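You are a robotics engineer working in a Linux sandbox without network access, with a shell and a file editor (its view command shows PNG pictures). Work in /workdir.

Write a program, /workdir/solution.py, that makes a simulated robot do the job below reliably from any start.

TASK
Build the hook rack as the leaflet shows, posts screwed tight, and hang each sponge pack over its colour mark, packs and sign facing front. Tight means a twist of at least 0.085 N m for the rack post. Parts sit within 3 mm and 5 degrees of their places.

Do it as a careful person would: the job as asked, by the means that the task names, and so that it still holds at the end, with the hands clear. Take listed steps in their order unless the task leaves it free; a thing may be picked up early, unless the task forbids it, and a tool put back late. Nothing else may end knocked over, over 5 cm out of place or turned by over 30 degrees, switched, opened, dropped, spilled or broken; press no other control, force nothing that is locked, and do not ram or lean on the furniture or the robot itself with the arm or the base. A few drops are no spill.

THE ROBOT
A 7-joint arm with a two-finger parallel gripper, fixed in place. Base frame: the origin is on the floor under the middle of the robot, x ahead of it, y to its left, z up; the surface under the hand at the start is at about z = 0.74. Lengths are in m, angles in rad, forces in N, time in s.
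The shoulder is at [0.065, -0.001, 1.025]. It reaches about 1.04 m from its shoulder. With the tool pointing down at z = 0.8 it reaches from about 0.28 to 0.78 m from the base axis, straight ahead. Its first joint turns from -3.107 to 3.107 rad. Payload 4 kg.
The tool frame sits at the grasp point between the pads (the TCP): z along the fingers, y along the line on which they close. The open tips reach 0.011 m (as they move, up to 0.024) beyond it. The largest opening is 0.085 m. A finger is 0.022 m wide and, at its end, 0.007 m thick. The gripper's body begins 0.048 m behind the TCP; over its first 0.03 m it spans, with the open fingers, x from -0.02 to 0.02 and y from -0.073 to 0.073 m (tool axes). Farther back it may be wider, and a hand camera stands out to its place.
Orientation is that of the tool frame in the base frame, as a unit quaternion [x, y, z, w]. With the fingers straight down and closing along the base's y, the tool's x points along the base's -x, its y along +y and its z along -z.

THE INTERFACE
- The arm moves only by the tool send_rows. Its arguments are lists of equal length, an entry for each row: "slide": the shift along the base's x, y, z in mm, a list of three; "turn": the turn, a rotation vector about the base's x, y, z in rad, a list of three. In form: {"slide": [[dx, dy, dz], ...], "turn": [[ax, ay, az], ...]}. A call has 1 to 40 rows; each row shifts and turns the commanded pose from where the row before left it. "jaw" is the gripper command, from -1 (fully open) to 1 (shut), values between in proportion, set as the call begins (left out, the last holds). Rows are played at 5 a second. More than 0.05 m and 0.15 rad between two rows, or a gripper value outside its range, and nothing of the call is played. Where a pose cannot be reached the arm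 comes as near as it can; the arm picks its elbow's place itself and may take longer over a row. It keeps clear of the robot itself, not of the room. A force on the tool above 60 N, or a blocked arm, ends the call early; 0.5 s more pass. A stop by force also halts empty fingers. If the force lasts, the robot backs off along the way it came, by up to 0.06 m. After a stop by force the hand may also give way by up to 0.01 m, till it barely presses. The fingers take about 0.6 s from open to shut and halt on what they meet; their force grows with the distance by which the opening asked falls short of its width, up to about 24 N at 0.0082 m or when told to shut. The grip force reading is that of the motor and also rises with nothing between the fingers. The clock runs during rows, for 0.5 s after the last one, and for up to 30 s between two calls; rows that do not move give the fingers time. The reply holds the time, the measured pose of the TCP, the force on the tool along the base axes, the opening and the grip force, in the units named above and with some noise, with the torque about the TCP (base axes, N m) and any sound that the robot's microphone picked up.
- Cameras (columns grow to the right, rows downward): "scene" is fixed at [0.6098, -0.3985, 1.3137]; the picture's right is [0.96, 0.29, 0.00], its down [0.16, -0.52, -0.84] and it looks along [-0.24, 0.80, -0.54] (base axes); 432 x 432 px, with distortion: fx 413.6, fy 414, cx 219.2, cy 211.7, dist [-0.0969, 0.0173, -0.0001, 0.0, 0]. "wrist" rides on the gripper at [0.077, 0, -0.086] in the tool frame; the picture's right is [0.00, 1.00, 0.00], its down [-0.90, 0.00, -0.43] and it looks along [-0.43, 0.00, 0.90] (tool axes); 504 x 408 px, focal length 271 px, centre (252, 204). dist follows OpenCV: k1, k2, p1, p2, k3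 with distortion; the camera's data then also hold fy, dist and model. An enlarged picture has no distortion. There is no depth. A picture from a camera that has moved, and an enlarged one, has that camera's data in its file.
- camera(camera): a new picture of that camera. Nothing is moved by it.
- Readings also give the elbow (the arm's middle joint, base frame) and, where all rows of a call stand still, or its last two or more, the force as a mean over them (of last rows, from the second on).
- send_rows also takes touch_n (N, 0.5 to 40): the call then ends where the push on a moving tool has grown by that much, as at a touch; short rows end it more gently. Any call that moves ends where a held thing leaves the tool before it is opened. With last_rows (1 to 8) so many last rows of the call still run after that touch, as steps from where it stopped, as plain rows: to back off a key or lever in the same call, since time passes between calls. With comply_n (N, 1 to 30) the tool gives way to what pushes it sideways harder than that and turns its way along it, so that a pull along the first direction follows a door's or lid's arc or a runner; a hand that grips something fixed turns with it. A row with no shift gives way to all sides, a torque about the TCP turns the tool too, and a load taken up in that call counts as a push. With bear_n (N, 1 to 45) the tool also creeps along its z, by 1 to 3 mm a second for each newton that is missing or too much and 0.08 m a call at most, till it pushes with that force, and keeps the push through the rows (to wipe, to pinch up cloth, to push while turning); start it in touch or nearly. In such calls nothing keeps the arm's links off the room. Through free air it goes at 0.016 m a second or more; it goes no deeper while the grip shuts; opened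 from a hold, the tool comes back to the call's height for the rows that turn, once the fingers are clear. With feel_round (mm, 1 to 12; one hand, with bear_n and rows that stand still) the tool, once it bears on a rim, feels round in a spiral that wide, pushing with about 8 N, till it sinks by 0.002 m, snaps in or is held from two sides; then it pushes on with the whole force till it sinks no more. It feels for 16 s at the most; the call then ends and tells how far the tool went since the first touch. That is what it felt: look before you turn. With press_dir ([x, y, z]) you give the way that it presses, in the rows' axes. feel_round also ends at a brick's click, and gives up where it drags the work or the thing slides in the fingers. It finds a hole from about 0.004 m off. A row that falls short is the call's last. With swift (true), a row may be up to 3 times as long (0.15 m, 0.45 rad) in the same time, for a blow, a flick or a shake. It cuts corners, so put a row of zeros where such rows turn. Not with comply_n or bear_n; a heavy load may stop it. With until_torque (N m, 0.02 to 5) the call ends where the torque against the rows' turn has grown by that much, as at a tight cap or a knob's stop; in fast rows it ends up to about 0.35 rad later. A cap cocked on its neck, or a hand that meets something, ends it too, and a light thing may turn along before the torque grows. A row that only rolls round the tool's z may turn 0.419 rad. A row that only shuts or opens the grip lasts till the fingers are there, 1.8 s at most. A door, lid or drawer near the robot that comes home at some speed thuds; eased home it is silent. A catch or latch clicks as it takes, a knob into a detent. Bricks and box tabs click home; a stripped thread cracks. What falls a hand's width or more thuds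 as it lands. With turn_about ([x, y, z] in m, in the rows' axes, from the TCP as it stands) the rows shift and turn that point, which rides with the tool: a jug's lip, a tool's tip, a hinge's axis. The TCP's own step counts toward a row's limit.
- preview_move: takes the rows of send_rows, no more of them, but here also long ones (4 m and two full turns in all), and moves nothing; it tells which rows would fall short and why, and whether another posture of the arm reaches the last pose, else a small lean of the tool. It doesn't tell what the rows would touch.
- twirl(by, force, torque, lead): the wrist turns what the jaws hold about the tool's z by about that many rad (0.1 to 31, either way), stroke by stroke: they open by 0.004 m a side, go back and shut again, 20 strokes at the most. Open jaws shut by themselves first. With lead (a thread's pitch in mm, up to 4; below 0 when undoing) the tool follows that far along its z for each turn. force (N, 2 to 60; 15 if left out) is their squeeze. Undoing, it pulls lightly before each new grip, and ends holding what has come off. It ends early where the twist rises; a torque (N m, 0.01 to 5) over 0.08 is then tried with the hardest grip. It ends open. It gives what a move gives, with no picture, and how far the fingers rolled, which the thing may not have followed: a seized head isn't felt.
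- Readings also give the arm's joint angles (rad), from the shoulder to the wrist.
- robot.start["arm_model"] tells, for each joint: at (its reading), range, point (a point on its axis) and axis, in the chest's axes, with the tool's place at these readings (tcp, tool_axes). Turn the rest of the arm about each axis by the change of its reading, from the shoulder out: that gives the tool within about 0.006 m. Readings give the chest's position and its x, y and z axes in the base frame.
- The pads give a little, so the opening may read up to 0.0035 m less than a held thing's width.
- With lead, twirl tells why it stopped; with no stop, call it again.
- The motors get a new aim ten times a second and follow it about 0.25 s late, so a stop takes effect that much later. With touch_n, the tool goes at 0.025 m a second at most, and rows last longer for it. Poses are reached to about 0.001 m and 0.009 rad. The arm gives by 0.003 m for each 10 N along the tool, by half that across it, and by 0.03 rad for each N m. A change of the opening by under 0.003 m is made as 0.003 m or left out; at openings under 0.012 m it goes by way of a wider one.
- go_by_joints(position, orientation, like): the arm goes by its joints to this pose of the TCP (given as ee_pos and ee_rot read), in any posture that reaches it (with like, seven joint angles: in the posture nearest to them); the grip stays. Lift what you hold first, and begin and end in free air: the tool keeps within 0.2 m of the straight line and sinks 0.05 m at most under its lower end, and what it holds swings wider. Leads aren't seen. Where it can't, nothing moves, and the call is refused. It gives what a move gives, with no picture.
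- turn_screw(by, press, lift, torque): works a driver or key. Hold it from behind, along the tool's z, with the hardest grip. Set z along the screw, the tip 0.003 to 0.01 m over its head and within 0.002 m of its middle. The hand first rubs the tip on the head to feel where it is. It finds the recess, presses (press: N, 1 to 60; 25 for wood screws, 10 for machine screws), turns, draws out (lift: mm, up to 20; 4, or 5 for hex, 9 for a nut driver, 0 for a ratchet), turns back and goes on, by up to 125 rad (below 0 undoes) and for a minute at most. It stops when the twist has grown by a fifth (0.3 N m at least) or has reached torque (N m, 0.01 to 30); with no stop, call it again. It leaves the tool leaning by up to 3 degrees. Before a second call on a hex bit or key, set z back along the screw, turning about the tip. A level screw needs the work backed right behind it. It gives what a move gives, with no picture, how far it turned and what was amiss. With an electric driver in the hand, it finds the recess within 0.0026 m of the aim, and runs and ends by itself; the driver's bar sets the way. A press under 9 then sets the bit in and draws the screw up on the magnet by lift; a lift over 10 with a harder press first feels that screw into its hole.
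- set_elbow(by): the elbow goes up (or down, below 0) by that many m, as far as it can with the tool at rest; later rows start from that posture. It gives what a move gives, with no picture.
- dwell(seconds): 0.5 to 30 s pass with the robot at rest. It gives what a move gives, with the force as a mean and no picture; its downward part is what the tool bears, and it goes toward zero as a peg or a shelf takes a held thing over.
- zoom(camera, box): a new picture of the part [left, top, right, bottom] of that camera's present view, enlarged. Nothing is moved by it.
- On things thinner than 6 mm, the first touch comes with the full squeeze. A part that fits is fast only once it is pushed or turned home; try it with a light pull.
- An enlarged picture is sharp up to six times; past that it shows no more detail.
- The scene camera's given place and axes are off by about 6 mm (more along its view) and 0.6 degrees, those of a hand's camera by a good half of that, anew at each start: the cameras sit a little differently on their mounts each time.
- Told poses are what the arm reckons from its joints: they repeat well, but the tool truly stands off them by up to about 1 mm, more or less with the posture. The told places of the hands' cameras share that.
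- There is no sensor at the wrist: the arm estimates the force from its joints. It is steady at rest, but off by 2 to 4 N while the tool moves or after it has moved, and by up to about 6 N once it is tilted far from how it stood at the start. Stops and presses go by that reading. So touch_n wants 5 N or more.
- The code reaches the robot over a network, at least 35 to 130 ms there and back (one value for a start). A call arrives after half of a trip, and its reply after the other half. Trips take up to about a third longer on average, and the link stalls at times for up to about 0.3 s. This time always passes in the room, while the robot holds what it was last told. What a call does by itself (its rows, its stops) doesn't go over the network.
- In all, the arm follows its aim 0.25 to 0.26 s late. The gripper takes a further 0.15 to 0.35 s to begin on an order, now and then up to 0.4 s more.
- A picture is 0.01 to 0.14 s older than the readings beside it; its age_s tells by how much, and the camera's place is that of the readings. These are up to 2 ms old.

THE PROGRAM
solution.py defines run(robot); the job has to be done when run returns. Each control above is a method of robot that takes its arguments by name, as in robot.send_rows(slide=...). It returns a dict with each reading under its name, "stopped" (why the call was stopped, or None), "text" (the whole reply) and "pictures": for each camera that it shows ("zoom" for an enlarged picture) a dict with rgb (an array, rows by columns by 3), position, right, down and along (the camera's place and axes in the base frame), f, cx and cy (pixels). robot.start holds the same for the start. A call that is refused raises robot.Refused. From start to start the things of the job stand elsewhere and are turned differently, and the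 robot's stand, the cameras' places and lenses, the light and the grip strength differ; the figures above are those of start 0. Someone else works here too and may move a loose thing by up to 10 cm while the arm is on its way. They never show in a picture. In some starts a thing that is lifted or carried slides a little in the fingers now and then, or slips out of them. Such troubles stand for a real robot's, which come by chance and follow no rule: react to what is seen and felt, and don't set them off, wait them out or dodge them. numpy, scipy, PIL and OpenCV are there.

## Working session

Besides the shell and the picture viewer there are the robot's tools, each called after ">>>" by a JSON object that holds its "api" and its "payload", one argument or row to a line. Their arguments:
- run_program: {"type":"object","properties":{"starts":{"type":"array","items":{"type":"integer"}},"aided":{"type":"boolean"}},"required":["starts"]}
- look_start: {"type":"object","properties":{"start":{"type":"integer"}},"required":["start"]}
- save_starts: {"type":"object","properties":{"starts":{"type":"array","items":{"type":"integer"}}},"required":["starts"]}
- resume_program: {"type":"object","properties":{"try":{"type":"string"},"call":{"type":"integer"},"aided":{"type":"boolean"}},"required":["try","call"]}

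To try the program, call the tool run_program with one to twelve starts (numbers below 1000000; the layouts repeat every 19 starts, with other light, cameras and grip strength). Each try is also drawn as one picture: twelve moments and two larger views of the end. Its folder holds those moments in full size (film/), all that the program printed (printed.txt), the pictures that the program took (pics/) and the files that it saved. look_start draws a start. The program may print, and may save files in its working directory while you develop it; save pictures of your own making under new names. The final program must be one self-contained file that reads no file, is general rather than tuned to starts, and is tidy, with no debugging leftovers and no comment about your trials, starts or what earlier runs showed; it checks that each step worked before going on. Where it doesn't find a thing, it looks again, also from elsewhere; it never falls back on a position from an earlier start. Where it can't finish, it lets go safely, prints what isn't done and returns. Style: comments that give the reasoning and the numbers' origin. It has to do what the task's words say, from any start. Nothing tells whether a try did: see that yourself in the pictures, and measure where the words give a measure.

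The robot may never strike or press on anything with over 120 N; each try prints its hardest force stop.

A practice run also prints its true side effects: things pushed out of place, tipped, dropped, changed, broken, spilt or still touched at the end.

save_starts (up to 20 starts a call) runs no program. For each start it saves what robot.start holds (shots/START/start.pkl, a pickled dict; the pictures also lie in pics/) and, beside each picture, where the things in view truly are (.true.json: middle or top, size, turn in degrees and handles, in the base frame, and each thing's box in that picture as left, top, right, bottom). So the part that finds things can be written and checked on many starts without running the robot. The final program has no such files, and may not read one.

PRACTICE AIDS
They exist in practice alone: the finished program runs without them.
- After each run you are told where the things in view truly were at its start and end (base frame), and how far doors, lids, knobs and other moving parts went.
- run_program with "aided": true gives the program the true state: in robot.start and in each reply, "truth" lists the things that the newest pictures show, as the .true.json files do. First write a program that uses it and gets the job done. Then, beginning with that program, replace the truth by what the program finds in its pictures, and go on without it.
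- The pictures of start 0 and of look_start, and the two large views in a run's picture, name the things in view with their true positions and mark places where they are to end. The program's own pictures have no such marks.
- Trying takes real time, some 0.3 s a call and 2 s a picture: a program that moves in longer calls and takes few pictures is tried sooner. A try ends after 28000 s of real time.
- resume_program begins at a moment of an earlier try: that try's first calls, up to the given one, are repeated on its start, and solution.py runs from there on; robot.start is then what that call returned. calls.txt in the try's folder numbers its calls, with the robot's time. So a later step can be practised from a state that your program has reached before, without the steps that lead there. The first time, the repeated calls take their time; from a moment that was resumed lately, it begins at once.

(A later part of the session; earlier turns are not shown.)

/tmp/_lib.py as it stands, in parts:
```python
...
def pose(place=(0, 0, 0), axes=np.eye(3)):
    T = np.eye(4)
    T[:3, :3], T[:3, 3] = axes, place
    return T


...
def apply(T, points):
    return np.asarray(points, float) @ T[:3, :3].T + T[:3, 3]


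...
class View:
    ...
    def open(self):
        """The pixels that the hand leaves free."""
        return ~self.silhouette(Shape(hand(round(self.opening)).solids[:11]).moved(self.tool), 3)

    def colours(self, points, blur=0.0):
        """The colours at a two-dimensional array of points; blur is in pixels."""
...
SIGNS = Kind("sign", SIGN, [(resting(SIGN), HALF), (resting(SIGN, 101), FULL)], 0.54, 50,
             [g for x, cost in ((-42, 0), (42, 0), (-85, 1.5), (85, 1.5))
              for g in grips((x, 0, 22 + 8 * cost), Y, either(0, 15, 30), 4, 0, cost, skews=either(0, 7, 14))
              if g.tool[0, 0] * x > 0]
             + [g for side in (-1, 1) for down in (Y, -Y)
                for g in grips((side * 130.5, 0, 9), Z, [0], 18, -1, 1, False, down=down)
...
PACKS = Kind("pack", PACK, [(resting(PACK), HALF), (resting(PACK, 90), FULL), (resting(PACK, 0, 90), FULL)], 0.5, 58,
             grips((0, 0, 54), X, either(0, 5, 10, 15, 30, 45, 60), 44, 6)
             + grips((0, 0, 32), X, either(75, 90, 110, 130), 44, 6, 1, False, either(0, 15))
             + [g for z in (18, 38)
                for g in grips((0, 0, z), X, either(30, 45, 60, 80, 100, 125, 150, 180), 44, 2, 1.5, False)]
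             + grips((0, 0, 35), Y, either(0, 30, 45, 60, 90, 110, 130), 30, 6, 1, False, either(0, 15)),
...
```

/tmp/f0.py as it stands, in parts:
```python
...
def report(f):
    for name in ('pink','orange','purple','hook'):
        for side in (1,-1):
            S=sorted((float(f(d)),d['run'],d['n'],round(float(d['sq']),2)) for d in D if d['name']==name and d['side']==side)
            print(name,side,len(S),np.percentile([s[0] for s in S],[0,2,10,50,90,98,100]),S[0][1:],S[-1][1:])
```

```bash
cd /workdir && sed -n 60,260p src/g_scene.py
```

```text
        self.sag = 45 if np.ptp(shape.corners, axis=0).max() > 150 else 20

    @cached_property
    def grips(self):
        """Those of the holds in which the open hand stays clear of the part itself."""
        return [grip for grip in self.holds
                if hand(round(grip.gap)).distance(apply(inv(grip.take), self.shape.cloud)).min() > 1.5]


HALF, FULL = np.pi, 2 * np.pi
# A post can be screwed in only if it is held from above. Leaning grips, near its centre of mass,
# serve to stand it up or to fetch it from afar.
POSTS = Kind("post", POST, [(resting(POST), 0), (resting(POST, 94), FULL)], 0.33, 75,
             grips((0, 0, 96), X, [0], 14, 0)
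             + grips((0, 0, 100), X, either(30, 45), 14, 10, 0.5, False)
             + grips((0, 0, 55), X, either(40, 50, 60, 75), 14, 2, 0, False)
             + grips((0, 0, 55), X, either(90, 105, 120, 135), 14, 5, 0, False)
             + [g for z in (32, 80, 100) for g in grips((0, 0, z), X, either(60, 90, 120, 140), 14, 4, 2, False)],
             spins=np.arange(24) * 15 * DEG, leans=[(x, 0) for x in (15, 30, 50, 70, 82, 104, 115)],
             glint=Shape([rod((0, 0, 0), (0, 0, 14), 15), rod((0, 0, 14), (0, 0, SHOULDER), 5),
                          rod((0, 0, SHOULDER), (0, 0, POST_HEIGHT), 3.2)], step=1))
# Bar and sign are held off their middle, toward the camera, so that it sees one of the rings.
# A bar that lies on its side is fitted with the hand level. One on its back is toppled on its side.
BARS = Kind("bar", BAR, [(resting(BAR), HALF), (resting(BAR, 90), FULL)], 0.5, 45,
            [g for x in (-42, 42) for g in grips((x, 0, 3), Y, [0], 6, 0)
             + grips((x, 0, 6), Y, either(0, 15, 30), 6, 0, 0.2, skews=either(0, 7, 14)) if g.tool[0, 0] * x > 0]
            + [g for x in (-35, 35) for g in grips((x, 0, 9), Z, either(25, 35), 18, 0, 1, down=Y)
               + grips((x, -3, 9), Z, either(45, 55), 18, 0, 1, down=Y)
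               + grips((x, 0, 5), Y, either(0, 15), 6, 0, 1, False, down=Z)]
            + [g for x, width in ((-35, 18), (0, 15), (35, 18))
               for g in grips((x, 0, 9), Z, either(0, 12), width, 2, 1, False, down=Y)],
            spins=(0, HALF), leans=list(itertools.product((0, 90), (4, 9, 16, 28))), props=[125])
# A sign that lies flat is taken by a ring, short of the ring's middle so that the lower finger stays
# off the table as the sign is propped up. At 50 degrees it needs a friction of 0.35 not to slide.
SIGNS = Kind("sign", SIGN, [(resting(SIGN), HALF), (resting(SIGN, 101), FULL)], 0.54, 50,
             [g for x, cost in ((-42, 0), (42, 0), (-85, 1.5), (85, 1.5))
              for g in grips((x, 0, 22 + 8 * cost), Y, either(0, 15, 30), 4, 0, cost, skews=either(0, 7, 14))
              if g.tool[0, 0] * x > 0]
             + [g for side in (-1, 1) for down in (Y, -Y)
                for g in grips((side * 130.5, 0, 9), Z, [0], 18, -1, 1, False, down=down)
                + grips((side * 127, 0, 9), Z, either(15), 18, -2.6, 1.5, False, down=down)],
             front=([(x, -2, 28) for x in (-98, -82, 82, 98)], [(x, -2, 40) for x in (-62, -55, 55, 62)]),
             leans=[(x, 0) for x in (20, 40, 60, 80)] + list(itertools.product((0, 95), (4, 10, 20))),
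             props=either(50))
PACKS = Kind("pack", PACK, [(resting(PACK), HALF), (resting(PACK, 90), FULL), (resting(PACK, 0, 90), FULL)], 0.5, 58,
             grips((0, 0, 54), X, either(0, 5, 10, 15, 30, 45, 60), 44, 6)
             + grips((0, 0, 32), X, either(75, 90, 110, 130), 44, 6, 1, False, either(0, 15))
             + [g for z in (18, 38)
                for g in grips((0, 0, z), X, either(30, 45, 60, 80, 100, 125, 150, 180), 44, 2, 1.5, False)]
             + grips((0, 0, 35), Y, either(0, 30, 45, 60, 90, 110, 130), 30, 6, 1, False, either(0, 15)),
             front=([(x, -15, z) for x in (-11, 11) for z in (37, 42)],
                    [(x, -15, z) for x in (-3, 3) for z in (17, 20)]),
             leans=[(a, 0) for a in (22, 45, 68, 112, 135)] + [(0, a) for a in (22, 45, 68, 112)]
             + list(itertools.product((25, 90), (-55, -25, 25, 55))))
# A hook is held across its saddle, with the fingertips short of its rod. In a tight spot it is
# fetched by the rod, which the hand can come at from all round.
HOOKS = Kind("hook", HOOK, [(resting(HOOK, *angles), FULL) for angles in ((4, 0), (0, 90), (0, -90), (-9, 180))],
             0.44, 45,
             grips((0, 0, ROD_Z), Y, either(0, 15, 30, 45, 60), 12.6, -4.7)
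             + grips((0, 0, ROD_Z), Y, either(45), 12.6, -7.2, 0.3)
             + [g for x in (-10, 10) for g in grips((x, 0, ROD_Z), Y, either(0, 15), 12.6, -4.7, 0.6)]
             + grips((0, 0, 2), Y, either(90), 12.6, 3, 0, False)
             + grips((0, 0, ROD_Z), Y, either(120, 135), 12.6, -3.8, 0, False)
             + grips((0, 0, -5), X, either(0, 20), 16, 6, 1, False)
             + [g for roll in (*either(0, 20, 70, 90, 110, 160), 180) for y in (-24, -42) for lean in either(0, 20, 40)
                for g in grips((0, y, ROD_Z), turn(Y * roll * DEG)[:3, 0], [lean], 3.5, 2.5 - abs(lean) / 8, 1.2, False,
                               down=-turn(Y * roll * DEG)[:3, 2])],
             leans=list(itertools.product(either(35, 60), (0, 90, -90, 180))) + [(0, a) for a in either(45, 135)])
HOLDERS = Kind("holder", HOLDER, [(resting(HOLDER), FULL)], 0.5)
STOCK = ((SIGNS, 1), (BARS, 1), (PACKS, 3), (POSTS, 2), (HOLDERS, 1), (HOOKS, 3))


class Thing:
    """A part with its pose, and how well the last pictures of it matched."""

    def __init__(self, kind, T, score=1.0):
        self.kind, self.pose, self.score = kind, T, score
        self.colour, self.faced = None, not kind.front  # faced: whether its front is told from its back
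        self.strayed = False  # it had gone missing, and no close look has yet confirmed that this is it
        self.tried = []  # the poses from which it had to be moved, so that it isn't put back there
        self.snags = 0  # how often no grip was found for it; its like go first, which may make room

    @property
    def middle(self):
        return apply(self.pose, self.kind.middle)

    @property
    def solid(self):
        return self.kind.shape.moved(self.pose)

    @property
    def doubtful(self):
        return self.strayed or self.score < 0.9 * self.kind.sure

    def overlaps(self, other):
        """Whether the two would have to pass through each other.

        Unlike parts may nest closely, and so seem to enter each other. The sign is too thin to allow for that.
        """
        near = 0.5 if other.kind is self.kind else -0.3 if other.kind is SIGNS else -1.5
        return (other.solid.distance(apply(self.pose, self.kind.shape.cloud[::3])) < near).mean() > 0.12

    def same_as(self, other):
        return other.kind is self.kind and np.abs(apply(other.pose - self.pose, self.kind.shape.corners)).max() < 6

    def settled(self, steps):
        """The pose in which it would come to rest on the table and on some level boxes."""
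        T, shape = self.pose, self.kind.shape
        for _ in range(2):
            points, middle = apply(T, np.vstack([shape.corners, shape.cloud[::7]])), apply(T, self.kind.middle)
            ground = np.max([np.where((np.abs(apply(inv(P), points)) < half)[:, :2].all(1), P[2, 3] + half[2], TABLE)
                             for P, half, _ in steps], axis=0)
            # As low as it can sink, tilting a little, with no point under the ground.
            rise = np.column_stack([np.ones(len(points)), np.cross(points - middle, Z)[:, :2]])
            lift, *tilt = linprog([1, 0, 0], -rise, points[:, 2] - ground,
                                  bounds=[(None, None), (-0.15, 0.15), (-0.15, 0.15)]).x
            T = shift(z=lift) @ turn((*tilt, 0), middle) @ T
        return T

    def remeasured(self, views, others, closely=False, leaning=False):
        """The part as these views show it.

        From afar only a hook is taken to lean on things, unless told. A close look also tries the part
        further along its length, since a long part's edges match nearly as well when it has been shifted.
        """
        free = 6 if closely or leaning or self.kind is HOOKS else 1
        length = np.eye(3)[np.ptp(self.kind.shape.corners, axis=0).argmax()]
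        guesses = [self.pose @ pose(d * length) for d in ((0, -6, 6, -12, 12) if closely else (0,))]
        if closely and self.kind.long:
            further = [self.pose @ shift(x) for x in range(-130, 131, 5)]
            guesses += sorted(further, key=lambda T: -match(self.kind.shape, T, views, others, 2))[:3]
        now = Thing(self.kind, *best_fit(self.kind.shape, guesses, views, (3, 3, free, free, free, 3),
                                         (6, 3, 1.5, 0.7)[not leaning:], others, jolts=25 * closely))
        # Any two long edges side by side match the bar. But it is dark, with 0.6 of the table's brightness at most.
        if self.kind is BARS and now.brightness(views, others) > 0.75:
            now.score /= 3
        return now

    def brightness(self, views, others):
        """How bright a long part is, compared with what lies on both sides of it."""
        points, aside = apply(self.pose, self.kind.shape.cloud[::9]), 30 * unit(np.cross(self.pose[:3, 0], Z))
        on, beside = (np.concatenate([view.colours(p[None])[0, view.shows(p, hiding)].max(1) for view in views])
                      for p, hiding in ((points, others), (np.vstack([points + aside, points - aside]), None)))
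        return np.median(on) / (np.median(beside) + 1) if len(on) and len(beside) else 1.0

    def read_print(self, views, others):
        """Turn the pose so that the print is on its front, if the views make that plain."""
        evidence = 0.0
        for view, side in itertools.product(views, (1, -1)):
            points = apply(self.pose, np.array(self.kind.front) * [1, side, 1])
            squarely = -side * self.pose[:3, 1] @ unit(view.eye - self.middle)
            if squarely > 0.25 and view.shows(points.reshape(-1, 3), others).all():
                rgb = view.colours(points) + 1
                pale, coloured = (1 - rgb.min(2) / rgb.max(2)).mean(1)
                evidence += side * squarely * np.clip(0.65 - pale / coloured, -0.35, 0.35)
        self.faced = abs(evidence) > 0.08  # a square view of one face is worth 0.35
        if self.faced and evidence < 0:
            self.pose = self.pose @ turn(Z * HALF)

    def read_notches(self, views, others):
        """Turn a bar's pose the right way up, which its outline hardly tells.

        Across a notch's flank the brightness changes by a quarter or more, along a plain edge by a tenth at most.
        """
        down, up = sorted((self.pose, self.pose @ turn(Y * HALF, BARS.middle)), key=lambda T: T[2, 2])
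        flanks = apply(up, [[(x + side + dx, 0, z) for dx in range(-5, 6)]
                            for x in MARKS for side in (-10, 10) for z in (16, 17)])
        grey = np.vstack([view.colours(flanks, 0.7).sum(2)[view.shows(flanks[:, 5], others)] + 1 for view in views])
        plain = len(grey) > 6 and np.quantile(np.ptp(grey, axis=1) / grey.max(1), 0.75) < 0.14
        self.pose = down if plain else up


def best_views(views, thing, others=None):
    """The five finest of the views that show most of a thing."""
    cloud = thing.kind.shape.cloud
    points = apply(thing.pose, cloud[np.linspace(0, len(cloud) - 1, 40).astype(int)])
    return sorted((v for v in views if v.shows(points, others).mean() > 0.45),
                  key=lambda v: np.linalg.norm(v.eye - thing.middle) / v.focal)[:5]


def hue(views, points, others=None):
    """The most strongly coloured of what the points show, as a direction that shade and glare don't change."""
    rgb = np.vstack([view.colours(points[None])[0][view.shows(points, others)] for view in views])
    rgb = rgb[np.argsort(np.ptp(rgb, axis=1))[len(rgb) // 2:]]
    return unit(np.median(unit(rgb - rgb.mean(1, keepdims=True)), axis=0))


class Scene:
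    """Everything known about the table."""

    def __init__(self, base):
        self.base, self.adrift = base, False  # adrift: the base has moved since it was measured
        self.leaflet = None
        self.loose, self.fitted = [], {}
        self.first_views, self.first_things = [], []  # of the first search, before anything was handled
        self.clutter = NOTHING
        self.strangers = NOTHING  # the clutter as it was when all parts were known, so none was among it
        self.table_colour = None
        self.ground = np.zeros((0, 2))  # the outline of what is surely table
        self.mirages = []  # matches from afar that a close look didn't bear out
```

```bash
cd /workdir && cat /tmp/f0.py; echo ------; cat /tmp/f2.py; echo -----; cat tools/faces.py; grep -n "face\|evidence\|read_print" src/*.py
```

```text
exec(open('/workdir/tools/dev.py').read())
D=[]
for f in sorted(glob.glob('/tmp/faces/*.pkl')):
    for run,n,name,T,p,tool in load(f):
        v=View(dict(p,rgb=cv2.imdecode(p['rgb'],1)),tool=tool); kind=PACKS if 'pack' in name else SIGNS; t=Thing(kind,T)
        for side in (1,-1):
            pts=apply(T,np.array(kind.front)*[1,side,1]); sq=-side*T[:3,1]@unit(v.eye-t.middle)
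            if sq>0.25 and v.shows(pts.reshape(-1,3)).all(): D.append(dict(run=run[9:],n=n,name=name.split()[0],side=side,sq=sq,rgb=v.colours(pts)+1,v=v,T=T,kind=kind))
def report(f):
    for name in ('pink','orange','purple','hook'):
        for side in (1,-1):
            S=sorted((float(f(d)),d['run'],d['n'],round(float(d['sq']),2)) for d in D if d['name']==name and d['side']==side)
            print(name,side,len(S),np.percentile([s[0] for s in S],[0,2,10,50,90,98,100]),S[0][1:],S[-1][1:])
------
exec(open('/tmp/f0.py').read())
F={PACKS:([(x,-15,z) for x in(-11,11) for z in(37,42)],[(x,-15,z) for x in(-2,2) for z in(31,36)]),SIGNS:SIGNS.front}
rng=np.random.default_rng(0)
def c(d,e=0):
    pts=apply(d['T']@pose(e*np.array([1,1,0.5])),np.array(F[d['kind']])*[1,d['side'],1])
    p,q=np.median(np.log(d['v'].colours(pts,0.7)+1).mean(2),axis=1); return p-q
report(c)
for e in(-0.8,0.8): print(e); report(lambda d:c(d,e))
print([(d['run'],d['n'],d['name'],d['side'],round(float(c(d)),2),round(float(d['sq']),2)) for d in D if (c(d)<0.25 if d['side']==1 else c(d)>0.08)])
-----
"""Collect close-ups of packs and signs at their true start poses."""
exec(open('/workdir/tools/raw.py').read())
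cv2.setNumThreads(1)
run=sys.argv[1]; s=int(run.split('start')[1])%19; tr={}
for f in glob.glob(f'/workdir/shots/{s}/**/*.true.json',recursive=True):
    d=json.load(open(f))
    for t in (d if isinstance(d,list) else d['things']): tr[t['name']]=t
b=tr['hook rack base']; r=Raw(run,(1000*b['centre'][0],1000*b['centre'][1],b['yaw']))
things={n:Thing(PACKS if 'pack' in n else SIGNS,pose((1000*t['centre'][0],1000*t['centre'][1],TABLE))@turn(Z*t['yaw']*DEG)) for n,t in tr.items() if n.endswith(('sponge pack','rack sign')) and not t.get('tilt')}
out=[]
for nm in r.names:
    n=int(nm.split('_')[0])
    if 'zoom' not in nm or n<75: continue
    v=r.view(n)
    for name,t in things.items():
        if v.contains(t.solid.corners,0).mean()>0.7 and np.linalg.norm(v.eye-t.middle)<330 and np.abs(v.project(t.middle)[0]-[252,204]).max()<110:
            T,sc=fit(t.kind.shape,t.pose,[v],(2,2,0.3,0.2,0.2,1.5),(3,1.5,0.7))
            if sc>0.42: out.append((run,n,name,T,dict(rgb=cv2.imencode('.png',v.rgb)[1],position=v.eye/1000,along=v.camera[:3,2],down=v.camera[:3,1],f=v.focal,cx=v.centre[0]+.5,cy=v.centre[1]+.5),v.tool))
pickle.dump(out,open(f'/tmp/faces/{run}.pkl','wb'))
src/a_head.py:23:TABLE = 740.0  # height of the work surface, as given with the robot
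src/b_shape.py:88:        """Points over the surface, close enough that no finger fits between them."""
src/c_models.py:4:# the part sits in the finished rack, and its origin in the middle of the face that it rests on.
src/e_find.py:35:    def evidence(P):
src/e_find.py:42:                for tip in np.arange(-18, 18, 0.4)), key=evidence)
src/e_find.py:43:    LOG('sight', round(evidence(best), 1), rotvec(inv(T) @ best) / DEG)
src/e_find.py:44:    return best if evidence(best) > 13 else T  # of 58 samples; stray edges don't make up a quarter circle
src/g_scene.py:45:    printed face that are pale and points that are coloured; on its back they aren't both. glint is a
src/g_scene.py:137:        self.colour, self.faced = None, not kind.front  # faced: whether its front is told from its back
src/g_scene.py:205:    def read_print(self, views, others):
src/g_scene.py:207:        evidence = 0.0
src/g_scene.py:214:                evidence += side * squarely * np.clip(0.65 - pale / coloured, -0.35, 0.35)
src/g_scene.py:215:        self.faced = abs(evidence) > 0.08  # a square view of one face is worth 0.35
src/g_scene.py:216:        if self.faced and evidence < 0:
src/h_job.py:158:        """Bring the camera to a place given from a point, as the robot faces it.
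src/h_job.py:232:            guess = field.search(LEAFLET_FOOT, turn(-Z * 135 * DEG), 1, HALF / 2)[0]  # it faces the robot
src/h_job.py:261:    def face(self, thing, views):
src/h_job.py:262:        """Tell a part's front from its back; if these views don't, by looking squarely at its faces."""
src/h_job.py:264:        thing.read_print(views, others)
src/h_job.py:267:            if not thing.faced:
src/h_job.py:269:                thing.read_print([arm.close_up(thing.solid.corners)], others)
src/h_job.py:298:            if not thing.faced:
src/h_job.py:299:                self.face(thing, close)
src/h_job.py:300:            return thing.faced
src/h_job.py:714:            self.held, thing.faced, thing.score = None, not thing.kind.front, 0.0
src/y_debug.py:40:    def th(t): return (t.kind.name,t.pose,t.score,t.colour,t.faced)
src/y_debug.py:48:        t=Thing(K[x[0]],x[1],x[2]); t.colour=x[3]; t.strayed=x[0]=='hook' and x[2]<0.55; t.faced=x[4] if len(x)>4 else t.faced; return t
```

```bash
cd /workdir && sed -n 36,58p src/g_scene.py; sed -n 150,305p src/h_job.py; sed -n 690,730p src/h_job.py; grep -n "def " src/h_job.py
```

```text
class Kind:
    """A kind of part.

    rests lists the ways in which it may lie, the usual ones first, each with the turn about the
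    vertical after which its edges look the same. spins are the turns about its own z that make no
    difference to the job. sure is the least share of edges that a clear view of it confirms. back is
    how far from a grip the fingertips are well above the whole part. front gives points of its
    printed face that are pale and points that are coloured; on its back they aren't both. glint is a
    shape with the edges that show best from afar. leans are the turns about x and y (in degrees) near
    which it may be found after it has dropped onto something. props are the turns about x at which
    it is let go when no grip can stand it up at once: it then leans on a post, or topples on.
    """

    def __init__(self, name, shape, rests, sure, back=0, holds=(), spins=(0,), front=None, glint=None,
                 leans=(), props=()):
        self.name, self.shape, self.rests, self.sure, self.back = name, shape, rests, sure, back
        self.holds, self.spins, self.front, self.glint = holds, spins, front, glint or shape
        self.leans = [resting(shape, *angles) for angles in leans]
        self.props = [shift(z=3) @ resting(shape, angle) for angle in props]  # the lower finger needs room
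        self.middle = (shape.corners.min(0) + shape.corners.max(0)) / 2
        self.long = bool(np.ptp(shape.corners[:, 0]) > 200)  # bar and sign, which span both posts
        self.travel(goal)
        if not arm.at(goal, 2, 0.04):  # as when it set out pressing on something
            self.move(goal, 8, touch_n=10)
        if not arm.at(goal, 4, 0.04):
            LOG('missed', (arm.tool - goal)[:3, 3], rotvec(arm.tool @ inv(goal)), arm.reply['joint angles'])
            raise Trouble("the arm fell short of a pose")

    def look_from(self, point, out, aside, up, pitch=15, yaw=0):
        """Bring the camera to a place given from a point, as the robot faces it.

        If there is no room or reach for that, it goes higher, and then nearer to the robot. The fingers
        open out of the picture only there, as they may not have the room where the hand comes from.
        """
        arm, hazards = self.arm, self.scene.hazards()
        azimuth, points = bearing(point - arm.shoulder), np.vstack([self.scene.obstacles(), hazards])
        for nearer, more in itertools.product((0, 70, 140, 210), range(0, 200, 20)):
            eye = point + (out - nearer) * heading(azimuth) + aside * heading(azimuth + HALF / 2) + (up + more) * Z
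            T = arm.viewpoint(eye, azimuth + yaw * DEG, pitch)
            if arm.strain(T) < np.inf and clearance(points, hand(85), T) > 25:
                break
        else:
            raise Trouble("no room to look from")
        self.travel(T, hazards)
        if arm.opening < 80:
            arm.jaws(85)

    def round_the_rack(self):
        """Bring the camera to three places over the rack, one after the other."""
        for aside in (-110, 0, 110):
            yield self.look_from(apply(self.scene.base, (0, 0, BAR_Z - 20)), -90, aside, 230, 32)

    # ------------------------------------------------------------ finding things

    def prepare(self):
        """Find the base, calibrate the camera on it, and survey the table."""
        arm = self.arm
        start = arm.azimuth(arm.tool)
        arm.unwind()
        arm.jaws(85)
        for radius, swing in itertools.product((520, 620, 430), (-20, -40, 0, -60, 20, -80, 40, 60)):
            azimuth = start + swing * DEG
            self.travel(arm.viewpoint(arm.shoulder * [1, 1, 0] + radius * heading(azimuth) + 1180 * Z, azimuth, 22))
            base = find_base(arm.picture())
            if base is not None:
                break
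        else:
            raise Trouble("the base is nowhere to be seen")
        self.scene = scene = Scene(base)
        views, close = [], []
        # From this high the hand clears the posts, and on the robot's side it clears the leaflet.
        marks = apply(base, np.vstack(BASE.drawn)[:, :3])
        for out, aside, pitch, yaw in ((-130, 0, 25, 0), (-20, 150, 0, 80), (-20, -90, 35, 80), (60, 0, 0, 0),
                                       (-20, -150, 0, -80), (-20, 90, 35, -80)):
            self.look_from(marks.mean(0), out, aside, 320, pitch, yaw)
            views.append(arm.picture())
            close.append(arm.close_up(marks))
        fingers = arm.close_up(apply(arm.tool, Shape(pads(arm.opening)).corners))
        arm.mount, scene.base, score = calibrate(close, fingers, base)
        LOG('mount', arm.mount[:3, 3], rotvec(arm.mount) * 1000, desc(scene.base), score)
        if score < 0.5:
            raise Trouble("the camera's calibration doesn't fit")
        for view in views:
            view.remount(arm.mount)
        self.home = scene.base[:3, 3].copy()
        scene.table_colour = table_colour(views, scene.base)
        self.mark_colours = [hue(views, apply(scene.base, circle((x, MARK_Y, PLATE), 6)[:, :3])) for x in MARKS]
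        self.survey(views)
        self.surveyed = True

    def survey(self, views=(), shift_by=0):
        """Look over the whole table; shift_by moves the viewpoints, to see past what hid something."""
        scene, views = self.scene, list(views)
        centre = scene.base[:3, 3]
        for out, aside, pitch in ((20, 280, 18), (20, 0, 18), (20, -280, 18),
                                  (-190, -260, 20), (-190, 0, 15), (-190, 260, 20)):
            self.look_from(centre, out + shift_by / 2, aside + shift_by, 400, pitch)
            views.append(self.arm.mosaic())
        middle = pose((*centre[:2], TABLE)) @ turn(Z * bearing(centre - self.arm.shoulder)) @ shift(x=-30)
        half = (340, 520)
        if scene.leaflet is None:
            field = Field(views, middle, half, scene.table_colour, 4)
            field.explain(BASE, scene.base, flat=True)
            guess = field.search(LEAFLET_FOOT, turn(-Z * 135 * DEG), 1, HALF / 2)[0]  # it faces the robot
            scene.leaflet = fit(LEAFLET_FOOT, guess, views, (5, 5, 0.5, 0.3, 0.3, 2), (4, 2, 1))[0]
        field = scene.take_stock(views, middle, half)
        scene.clutter = field.clutter()
        if scene.complete and not any(thing.doubtful for thing in scene.loose):
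            scene.strangers = scene.clutter
        scene.note_ground(field.grid[field.top])

    def find_rack(self):
        """Look for the base again after it has moved."""
        arm, scene, views = self.arm, self.scene, []
        for aside in (-110, 110):
            self.look_from(scene.base[:3, 3], -60, aside, 400)
            views.append(arm.picture())
        for base in (B for B in map(find_base, views) if B is not None):
            scene.move_rack(pose((*base[:2, 3], scene.base[2, 3])) @ turn(Z * bearing(base[:3, 0])))
        scene.remeasure_rack(views, 3)
        self.survey(views)

    def close_ups(self, thing, extra=False):
        """Whole and enlarged pictures of a thing, from its left and right."""
        arm, whole, close = self.arm, [], []
        side = np.sign(np.cross(thing.middle - arm.shoulder, arm.tool[:3, 3] - thing.middle)[2]) or 1
        for out, aside, pitch in [(-60, 90 * side, 15), (-60, -90 * side, 15)] + [(90, 0, 0)] * extra:
            self.look_from(thing.middle, out, aside, 220, pitch)
            whole.append(arm.picture())
            close.append(arm.close_up(thing.solid.corners))
        return whole, close

    def face(self, thing, views):
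        """Tell a part's front from its back; if these views don't, by looking squarely at its faces."""
        arm, others = self.arm, self.scene.others(thing)
        thing.read_print(views, others)
        normal = apply(turn(-Z * bearing(thing.middle - arm.shoulder)), thing.pose[:3, 1])
        for out, aside, _ in sorted([170 * normal, -170 * normal], key=lambda v: v[0]):
            if not thing.faced:
                self.look_from(thing.middle, out, aside, 220, 15 - out / 7)
                thing.read_print([arm.close_up(thing.solid.corners)], others)

    def candidates(self, slot):
        """The loose parts that could go into a slot: first one that is at it, then upright and plain ones."""
        things = [t for t in self.scene.loose if t.kind is slot.kind]
        if slot.kind is PACKS:
            wanted = MARKS.index(round(slot.place[0, 3]))
            things = [t for t in things if np.argmax(np.array(self.mark_colours) @ t.colour) == wanted]
        middle = apply(self.scene.base @ slot.place, slot.kind.middle)
        return sorted(things, key=lambda t: (t.snags, np.linalg.norm(t.middle - middle) > 45,
                                             t.pose[2, 2] < 0.9, -t.score))

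    def nearly_in(self, thing, slot):
        off = inv(self.scene.base @ slot.place) @ thing.pose
        return (thing.kind is not POSTS and np.linalg.norm(off[:3, 3]) < 35
                and min(np.linalg.norm(rotvec(off @ turn(Z * spin))) for spin in thing.kind.spins) < 25 * DEG)

    def confirm(self, thing, again):
        """Measure a loose part closely. If it isn't there, search round its place. Tells whether it is known now."""
        scene = self.scene
        whole, close = self.close_ups(thing, extra=again)
        others = scene.others(thing)
        now = thing.remeasured(close, others, closely=True)
        LOG('close', thing.kind.name, desc(now.pose), round(now.score, 2), (now.middle - thing.middle))
        # In an unusual pose fewer of its edges may show, so a second look asks for less.
        if now.score > (1, 0.85)[again] * thing.kind.sure and scene.possible(now) and not scene.scenery(now):
            thing.pose, thing.score, thing.strayed = now.pose, now.score, False
            if thing.kind is BARS:
                thing.read_notches(close, others)
            if not thing.faced:
                self.face(thing, close)
            return thing.faced
        scene.discard(thing)
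        if again and thing.score > 0:
            scene.mirages.append(thing)
        self.search_round(thing.middle, whole)
        return False
    def free_hand(self):
        """Leave the hand empty and clear after a setback."""
        arm, thing = self.arm, self.held
        if self.holding():
            thing.pose = arm.tool @ self.hold
            if any(self.nearly_in(thing, slot) for slot in self.undone() if slot.kind is thing.kind is PACKS):
                return self.let_go()  # it is on its hook, which would come along
            tool, points = inv(self.hold), self.scene.obstacles(thing)
            for rest in self.rests(thing):
                routes = [[P @ turn(Z * spin) for P in route]
                          for route in self.parking(thing, rest, thing.kind.grips) for spin in thing.kind.spins]
                _, route = self.first_clear(thing.kind, tool, self.ranked(tool, routes), points,
                                            arm.opening, arm.opening + RELEASE)
                if route and self.clear_way(route[0] @ tool):
                    self.reach(route[0] @ tool)
                    break
            self.follow([shift(z=TABLE - arm.tool[2, 3]) @ arm.tool @ self.hold], 5)
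            self.let_go()
            # It may have slid far in the fingers, so its height is better told by the table.
            thing.pose = shift(z=TABLE - thing.solid.corners[:, 2].min()) @ thing.pose
            return
        if thing:  # it has dropped, most likely onto the table below
            T = arm.tool @ self.hold
            thing.pose = pose((*T[:2, 3], TABLE)) @ turn(Z * bearing(T[:3, 0])) @ thing.kind.rests[0][0]
            self.held, thing.faced, thing.score = None, not thing.kind.front, 0.0
            arm.jaws(self.grip.gap)
        arm.move(arm.drawn_back(arm.tool, 60), 10)
        if thing and any(np.linalg.norm((P - thing.pose)[:2, 3]) < 50 for P in self.scene.perches(thing.kind)):
            self.look_in_rack(thing)

    def look_in_rack(self, thing):
        """See whether the rack has caught a part that dropped over it."""
        scene, views = self.scene, [self.arm.picture() for _ in self.round_the_rack()]
        scene.loose.remove(thing)
        for found in scene.identify(views, thing.kind, 1, [(scene.perches(thing.kind), True)]):
            thing.pose = found.pose
        scene.loose.append(thing)

    def check_doubts(self):
        """Look closely at the parts that have dropped, or that matched only weakly from afar."""
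        for _ in range(5):
11:    def __init__(self, name, kind, place, height, slack, hook=None):
48:    def __init__(self, robot):
57:    def body(self):
61:    def play(self, poses, **options):
66:    def move(self, goal, speed=20, **options):
69:    def ways(self, start, goal, clear, lent=0.4):
76:        def raised(T, height, upright):
94:    def exits(self, T, clear):
101:    def clear_way(self, goal, hazards=NOTHING):
112:        def roomy(T):
120:        def clear(poses):
131:    def travel(self, goal, hazards=NOTHING):
147:    def reach(self, goal):
157:    def look_from(self, point, out, aside, up, pitch=15, yaw=0):
176:    def round_the_rack(self):
183:    def prepare(self):
219:    def survey(self, views=(), shift_by=0):
240:    def find_rack(self):
251:    def close_ups(self, thing, extra=False):
261:    def face(self, thing, views):
271:    def candidates(self, slot):
281:    def nearly_in(self, thing, slot):
286:    def confirm(self, thing, again):
307:    def search_round(self, point, views):
311:    def hunt(self, attempt):
321:    def locate(self, slot):
334:    def route(self, slot, offer=np.eye(4)):
346:    def ranked(self, tool, routes):
364:    def first_clear(kind, tool, ranked, points, shut, opened):
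374:    def plan(self, thing, routes, fitting):
401:    def free_places(self, thing, rest, points):
422:    def places_at_posts(self, rest, points):
433:    def parking(self, thing, rest, onward, keep_free=(), strain=0.5):
440:        def handy(P):
452:    def fitting_grips(self, thing, route):
459:    def rests(self, thing):
468:    def squeeze(self):
472:    def holding(self):
475:    def slid(self):
478:    def by_pin(self):
482:    def pick(self, thing, grip, start):
506:    def carry(self, P):
525:    def measure_hold(self, in_rack=False):
562:    def follow(self, route, force=7):
570:    def let_go(self):
576:    def set_down(self, route):
585:    def park(self, thing, fitting=(), keep_free=()):
609:    def shoves(self, thing, points):
628:    def shove(self, thing):
657:    def push(self, thing, way, inward, outward):
668:    def clear_round(self, points, within, without=None):
675:    def uncover(self, thing):
690:    def free_hand(self):
720:    def look_in_rack(self, thing):
728:    def check_doubts(self):
735:    def regain(self):
743:    def farthest_stud(self, base):
746:    def fetch_base(self):
780:    def install(self, slot):
823:    def insert(self, slot, first, spin):
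827:        def short_of(P):
860:    def level_bar(self):
886:    def screw(self, P):
904:    def in_place(self, slot, views, margin):
924:    def check(self, slot, views, margin=1.0):
939:    def inspect(self):
954:    def finish(self):
958:        def dip(hooks):
973:    def undone(self):
976:    def build(self):
1003:    def give_up(self):
```

```bash
cd /workdir && cat > /tmp/f3.py <<'E'
exec(open('/tmp/f0.py').read())
# rectified faces montage
import random
random.seed(1)
rows=[]
for name in ('pink','orange','purple'):
  for side in (1,-1):
    S=[d for d in D if d['name']==name and d['side']==side]
    S=sorted(S,key=lambda d:d['sq'])
    S=[S[i] for i in np.linspace(0,len(S)-1,12).astype(int)]
    tiles=[]
    for d in S:
        xs=np.arange(-24,24,0.5); zs=np.arange(78,-2,-0.5)
        pts=np.array([[(x,-15*d['side'],z) for x in xs] for z in zs])
        im=np.clip(d['v'].colours(apply(d['T'],pts),0.7),0,255).astype(np.uint8).copy()
        cv2.putText(im,'%.2f'%d['sq'],(2,12),0,0.4,(255,255,0))
        tiles.append(im)
    rows.append(np.hstack(tiles))
cv2.imwrite('/tmp/m.png',np.vstack(rows)[:,:,::-1])
E
python3 /tmp/f3.py
```

```text
(no output)
```

View /tmp/m.png

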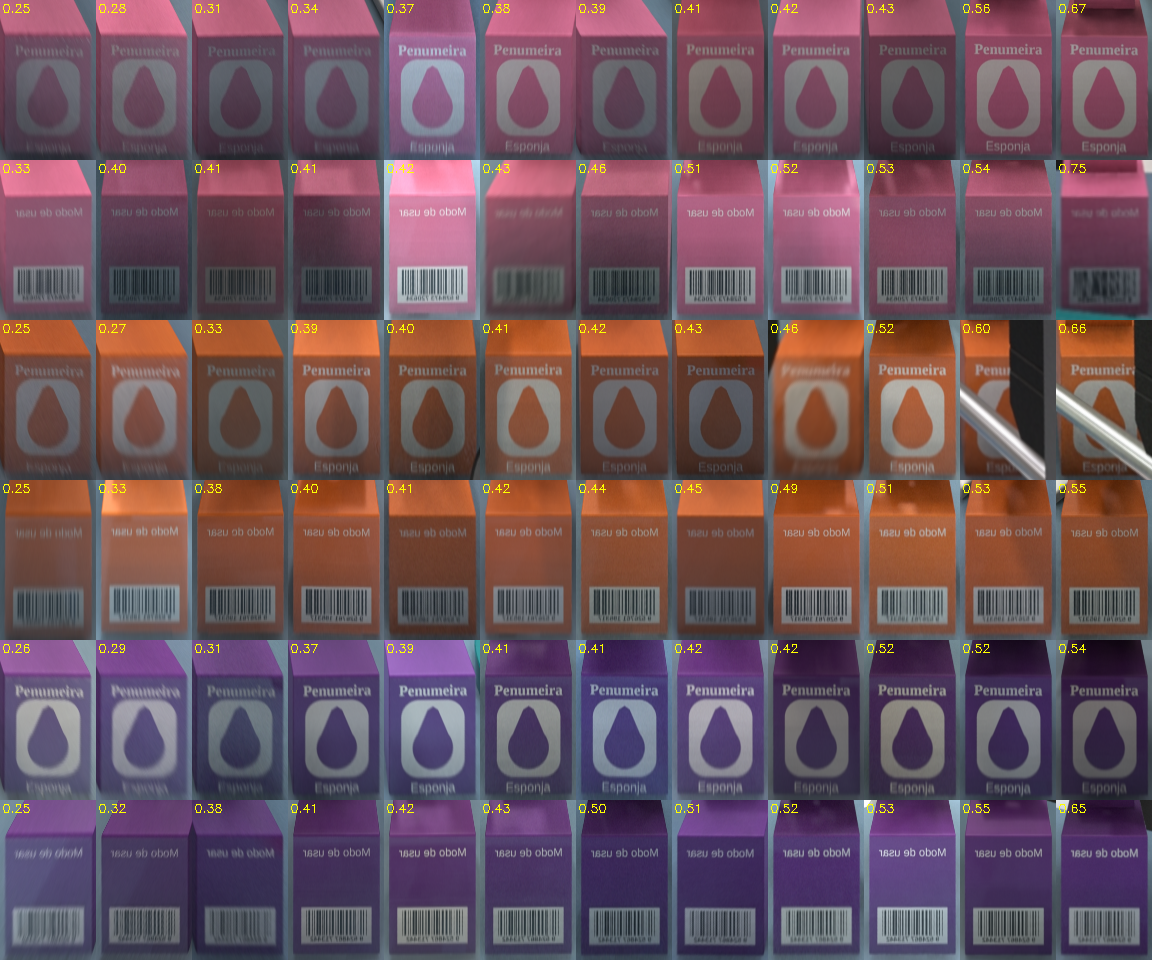

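```bash
cd /workdir && cat > /tmp/f4.py <<'E'
exec(open('/tmp/f0.py').read())
np.set_printoptions(precision=2)
F={PACKS:([(x,-15,z) for x in(-11.5,11.5) for z in(36,38,40)],[(x,-15,z) for x in(-1.5,1.5) for z in(36,38,40)]),SIGNS:SIGNS.front}
def c(d,e=0):
    pts=apply(d['T']@pose(e*np.array([1,1,0.5])),np.array(F[d['kind']])*[1,d['side'],1])
    p,q=np.median(np.log(d['v'].colours(pts,0.7)+1),axis=1); return (p-q).max()
report(c)
for e in(-0.8,0.8): print(e); report(lambda d:c(d,e))
print([(d['run'],d['n'],d['name'],d['side'],round(float(c(d)),2),round(float(d['sq']),2)) for d in D if d['name']!='hook' and (c(d)<0.35 if d['side']==1 else c(d)>0.08)])
rows=[]
for side in (1,-1):
    S=sorted([d for d in D if d['name']=='hook' and d['side']==side],key=c)
    S=S[:3]+S[-5:]
    tiles=[]
    for d in S:
        xs=np.arange(-125,125,0.5); zs=np.arange(56,-2,-0.5)
        pts=np.array([[(x,-2*d['side'],z) for x in xs] for z in zs])
        im=np.clip(d['v'].colours(apply(d['T'],pts),0.7),0,255).astype(np.uint8).copy()
        cv2.putText(im,'%.2f %.2f'%(d['sq'],c(d)),(2,12),0,0.4,(255,255,0))
        tiles.append(im)
    rows.append(np.vstack(tiles))
cv2.imwrite('/tmp/m.png',np.hstack(rows)[:,:,::-1])
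E
python3 /tmp/f4.py
```

```text
pink 1 40 [0.33 0.38 0.42 0.49 0.64 0.65 0.67] ('139', 461, 0.25) ('124', 331, 0.67)
pink -1 104 [-0.02 -0.02 -0.01  0.02  0.05  0.13  0.83] ('145', 384, 0.4) ('185', 153, 0.66)
orange 1 59 [-0.29 -0.27  0.61  0.81  1.09  1.36  1.39] ('125', 92, 0.4) ('166', 364, 0.66)
orange -1 77 [-0.06 -0.02 -0.    0.02  0.08  0.13  0.14] ('129', 362, 0.5) ('130', 436, 0.39)
purple 1 28 [0.61 0.61 0.7  0.98 1.18 1.26 1.28] ('154', 399, 0.31) ('153', 439, 0.52)
purple -1 98 [-0.02 -0.01 -0.    0.02  0.04  0.05  0.06] ('139', 542, 0.4) ('318', 583, 0.42)
hook 1 10 [1.62 1.64 1.71 1.8  1.94 1.97 1.98] ('144', 495, 0.37) ('127', 567, 0.62)
hook -1 55 [-0.27 -0.21 -0.13 -0.04  0.23  0.46  0.89] ('143', 294, 0.45) ('168', 457, 0.58)
-0.8
pink 1 40 [0.33 0.38 0.41 0.49 0.63 0.65 0.69] ('139', 461, 0.25) ('124', 331, 0.67)
pink -1 104 [-0.02 -0.02 -0.01  0.02  0.06  0.14  0.8 ] ('154', 325, 0.52) ('185', 153, 0.66)
orange 1 59 [-0.39 -0.05  0.57  0.81  1.13  1.36  1.37] ('318', 409, 0.62) ('318', 411, 0.66)
orange -1 77 [-0.06 -0.02 -0.    0.02  0.07  0.09  0.11] ('129', 362, 0.5) ('130', 436, 0.39)
purple 1 28 [0.61 0.61 0.69 0.95 1.19 1.24 1.27] ('154', 399, 0.31) ('153', 439, 0.52)
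purple -1 98 [-0.33 -0.01 -0.    0.01  0.04  0.07  0.07] ('141', 128, 0.55) ('154', 402, 0.41)
hook 1 10 [1.58 1.61 1.72 1.8  1.9  1.98 2.  ] ('144', 495, 0.37) ('127', 567, 0.62)
hook -1 55 [-0.27 -0.21 -0.15  0.    0.21  0.55  0.95] ('143', 250, 0.45) ('168', 457, 0.58)
0.8
pink 1 40 [0.34 0.38 0.41 0.5  0.63 0.65 0.67] ('139', 461, 0.25) ('124', 331, 0.67)
pink -1 104 [-0.02 -0.01 -0.    0.02  0.05  0.12  0.8 ] ('154', 325, 0.52) ('185', 153, 0.66)
orange 1 59 [-0.46 -0.4   0.57  0.8   1.02  1.36  1.38] ('125', 92, 0.4) ('318', 411, 0.66)
orange -1 77 [-0.04 -0.02 -0.01  0.02  0.08  0.11  0.14] ('129', 362, 0.5) ('130', 436, 0.39)
purple 1 28 [0.57 0.58 0.7  0.98 1.18 1.27 1.27] ('154', 399, 0.31) ('153', 439, 0.52)
purple -1 98 [-0.02 -0.01 -0.    0.01  0.04  0.06  0.07] ('127', 528, 0.26) ('318', 583, 0.42)
hook 1 10 [1.64 1.65 1.7  1.81 1.93 2.02 2.04] ('144', 495, 0.37) ('127', 567, 0.62)
hook -1 55 [-0.28 -0.19 -0.15 -0.05  0.18  0.46  0.77] ('143', 294, 0.45) ('168', 457, 0.58)
[('121', 287, 'pink', -1, 0.11, 0.34), ('121', 293, 'pink', -1, 0.1, 0.43), ('121', 295, 'pink', -1, 0.12, 0.53), ('125', 92, 'orange', 1, -0.29, 0.4), ('130', 436, 'orange', -1, 0.14, 0.39), ('133', 376, 'orange', -1, 0.11, 0.35), ('166', 361, 'orange', 1, -0.29, 0.63), ('139', 461, 'pink', 1, 0.33, 0.25), ('139', 504, 'orange', -1, 0.13, 0.49), ('140', 285, 'pink', -1, 0.13, 0.33), ('140', 291, 'pink', -1, 0.11, 0.41), ('140', 293, 'pink', -1, 0.11, 0.52), ('149', 390, 'orange', -1, 0.13, 0.38), ('185', 153, 'pink', -1, 0.83, 0.66), ('144', 113, 'orange', 1, -0.21, 0.4), ('152', 360, 'orange', -1, 0.1, 0.33), ('154', 364, 'orange', -1, 0.1, 0.42), ('318', 243, 'pink', -1, 0.6, 0.69), ('318', 409, 'orange', 1, -0.1, 0.62)]
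```

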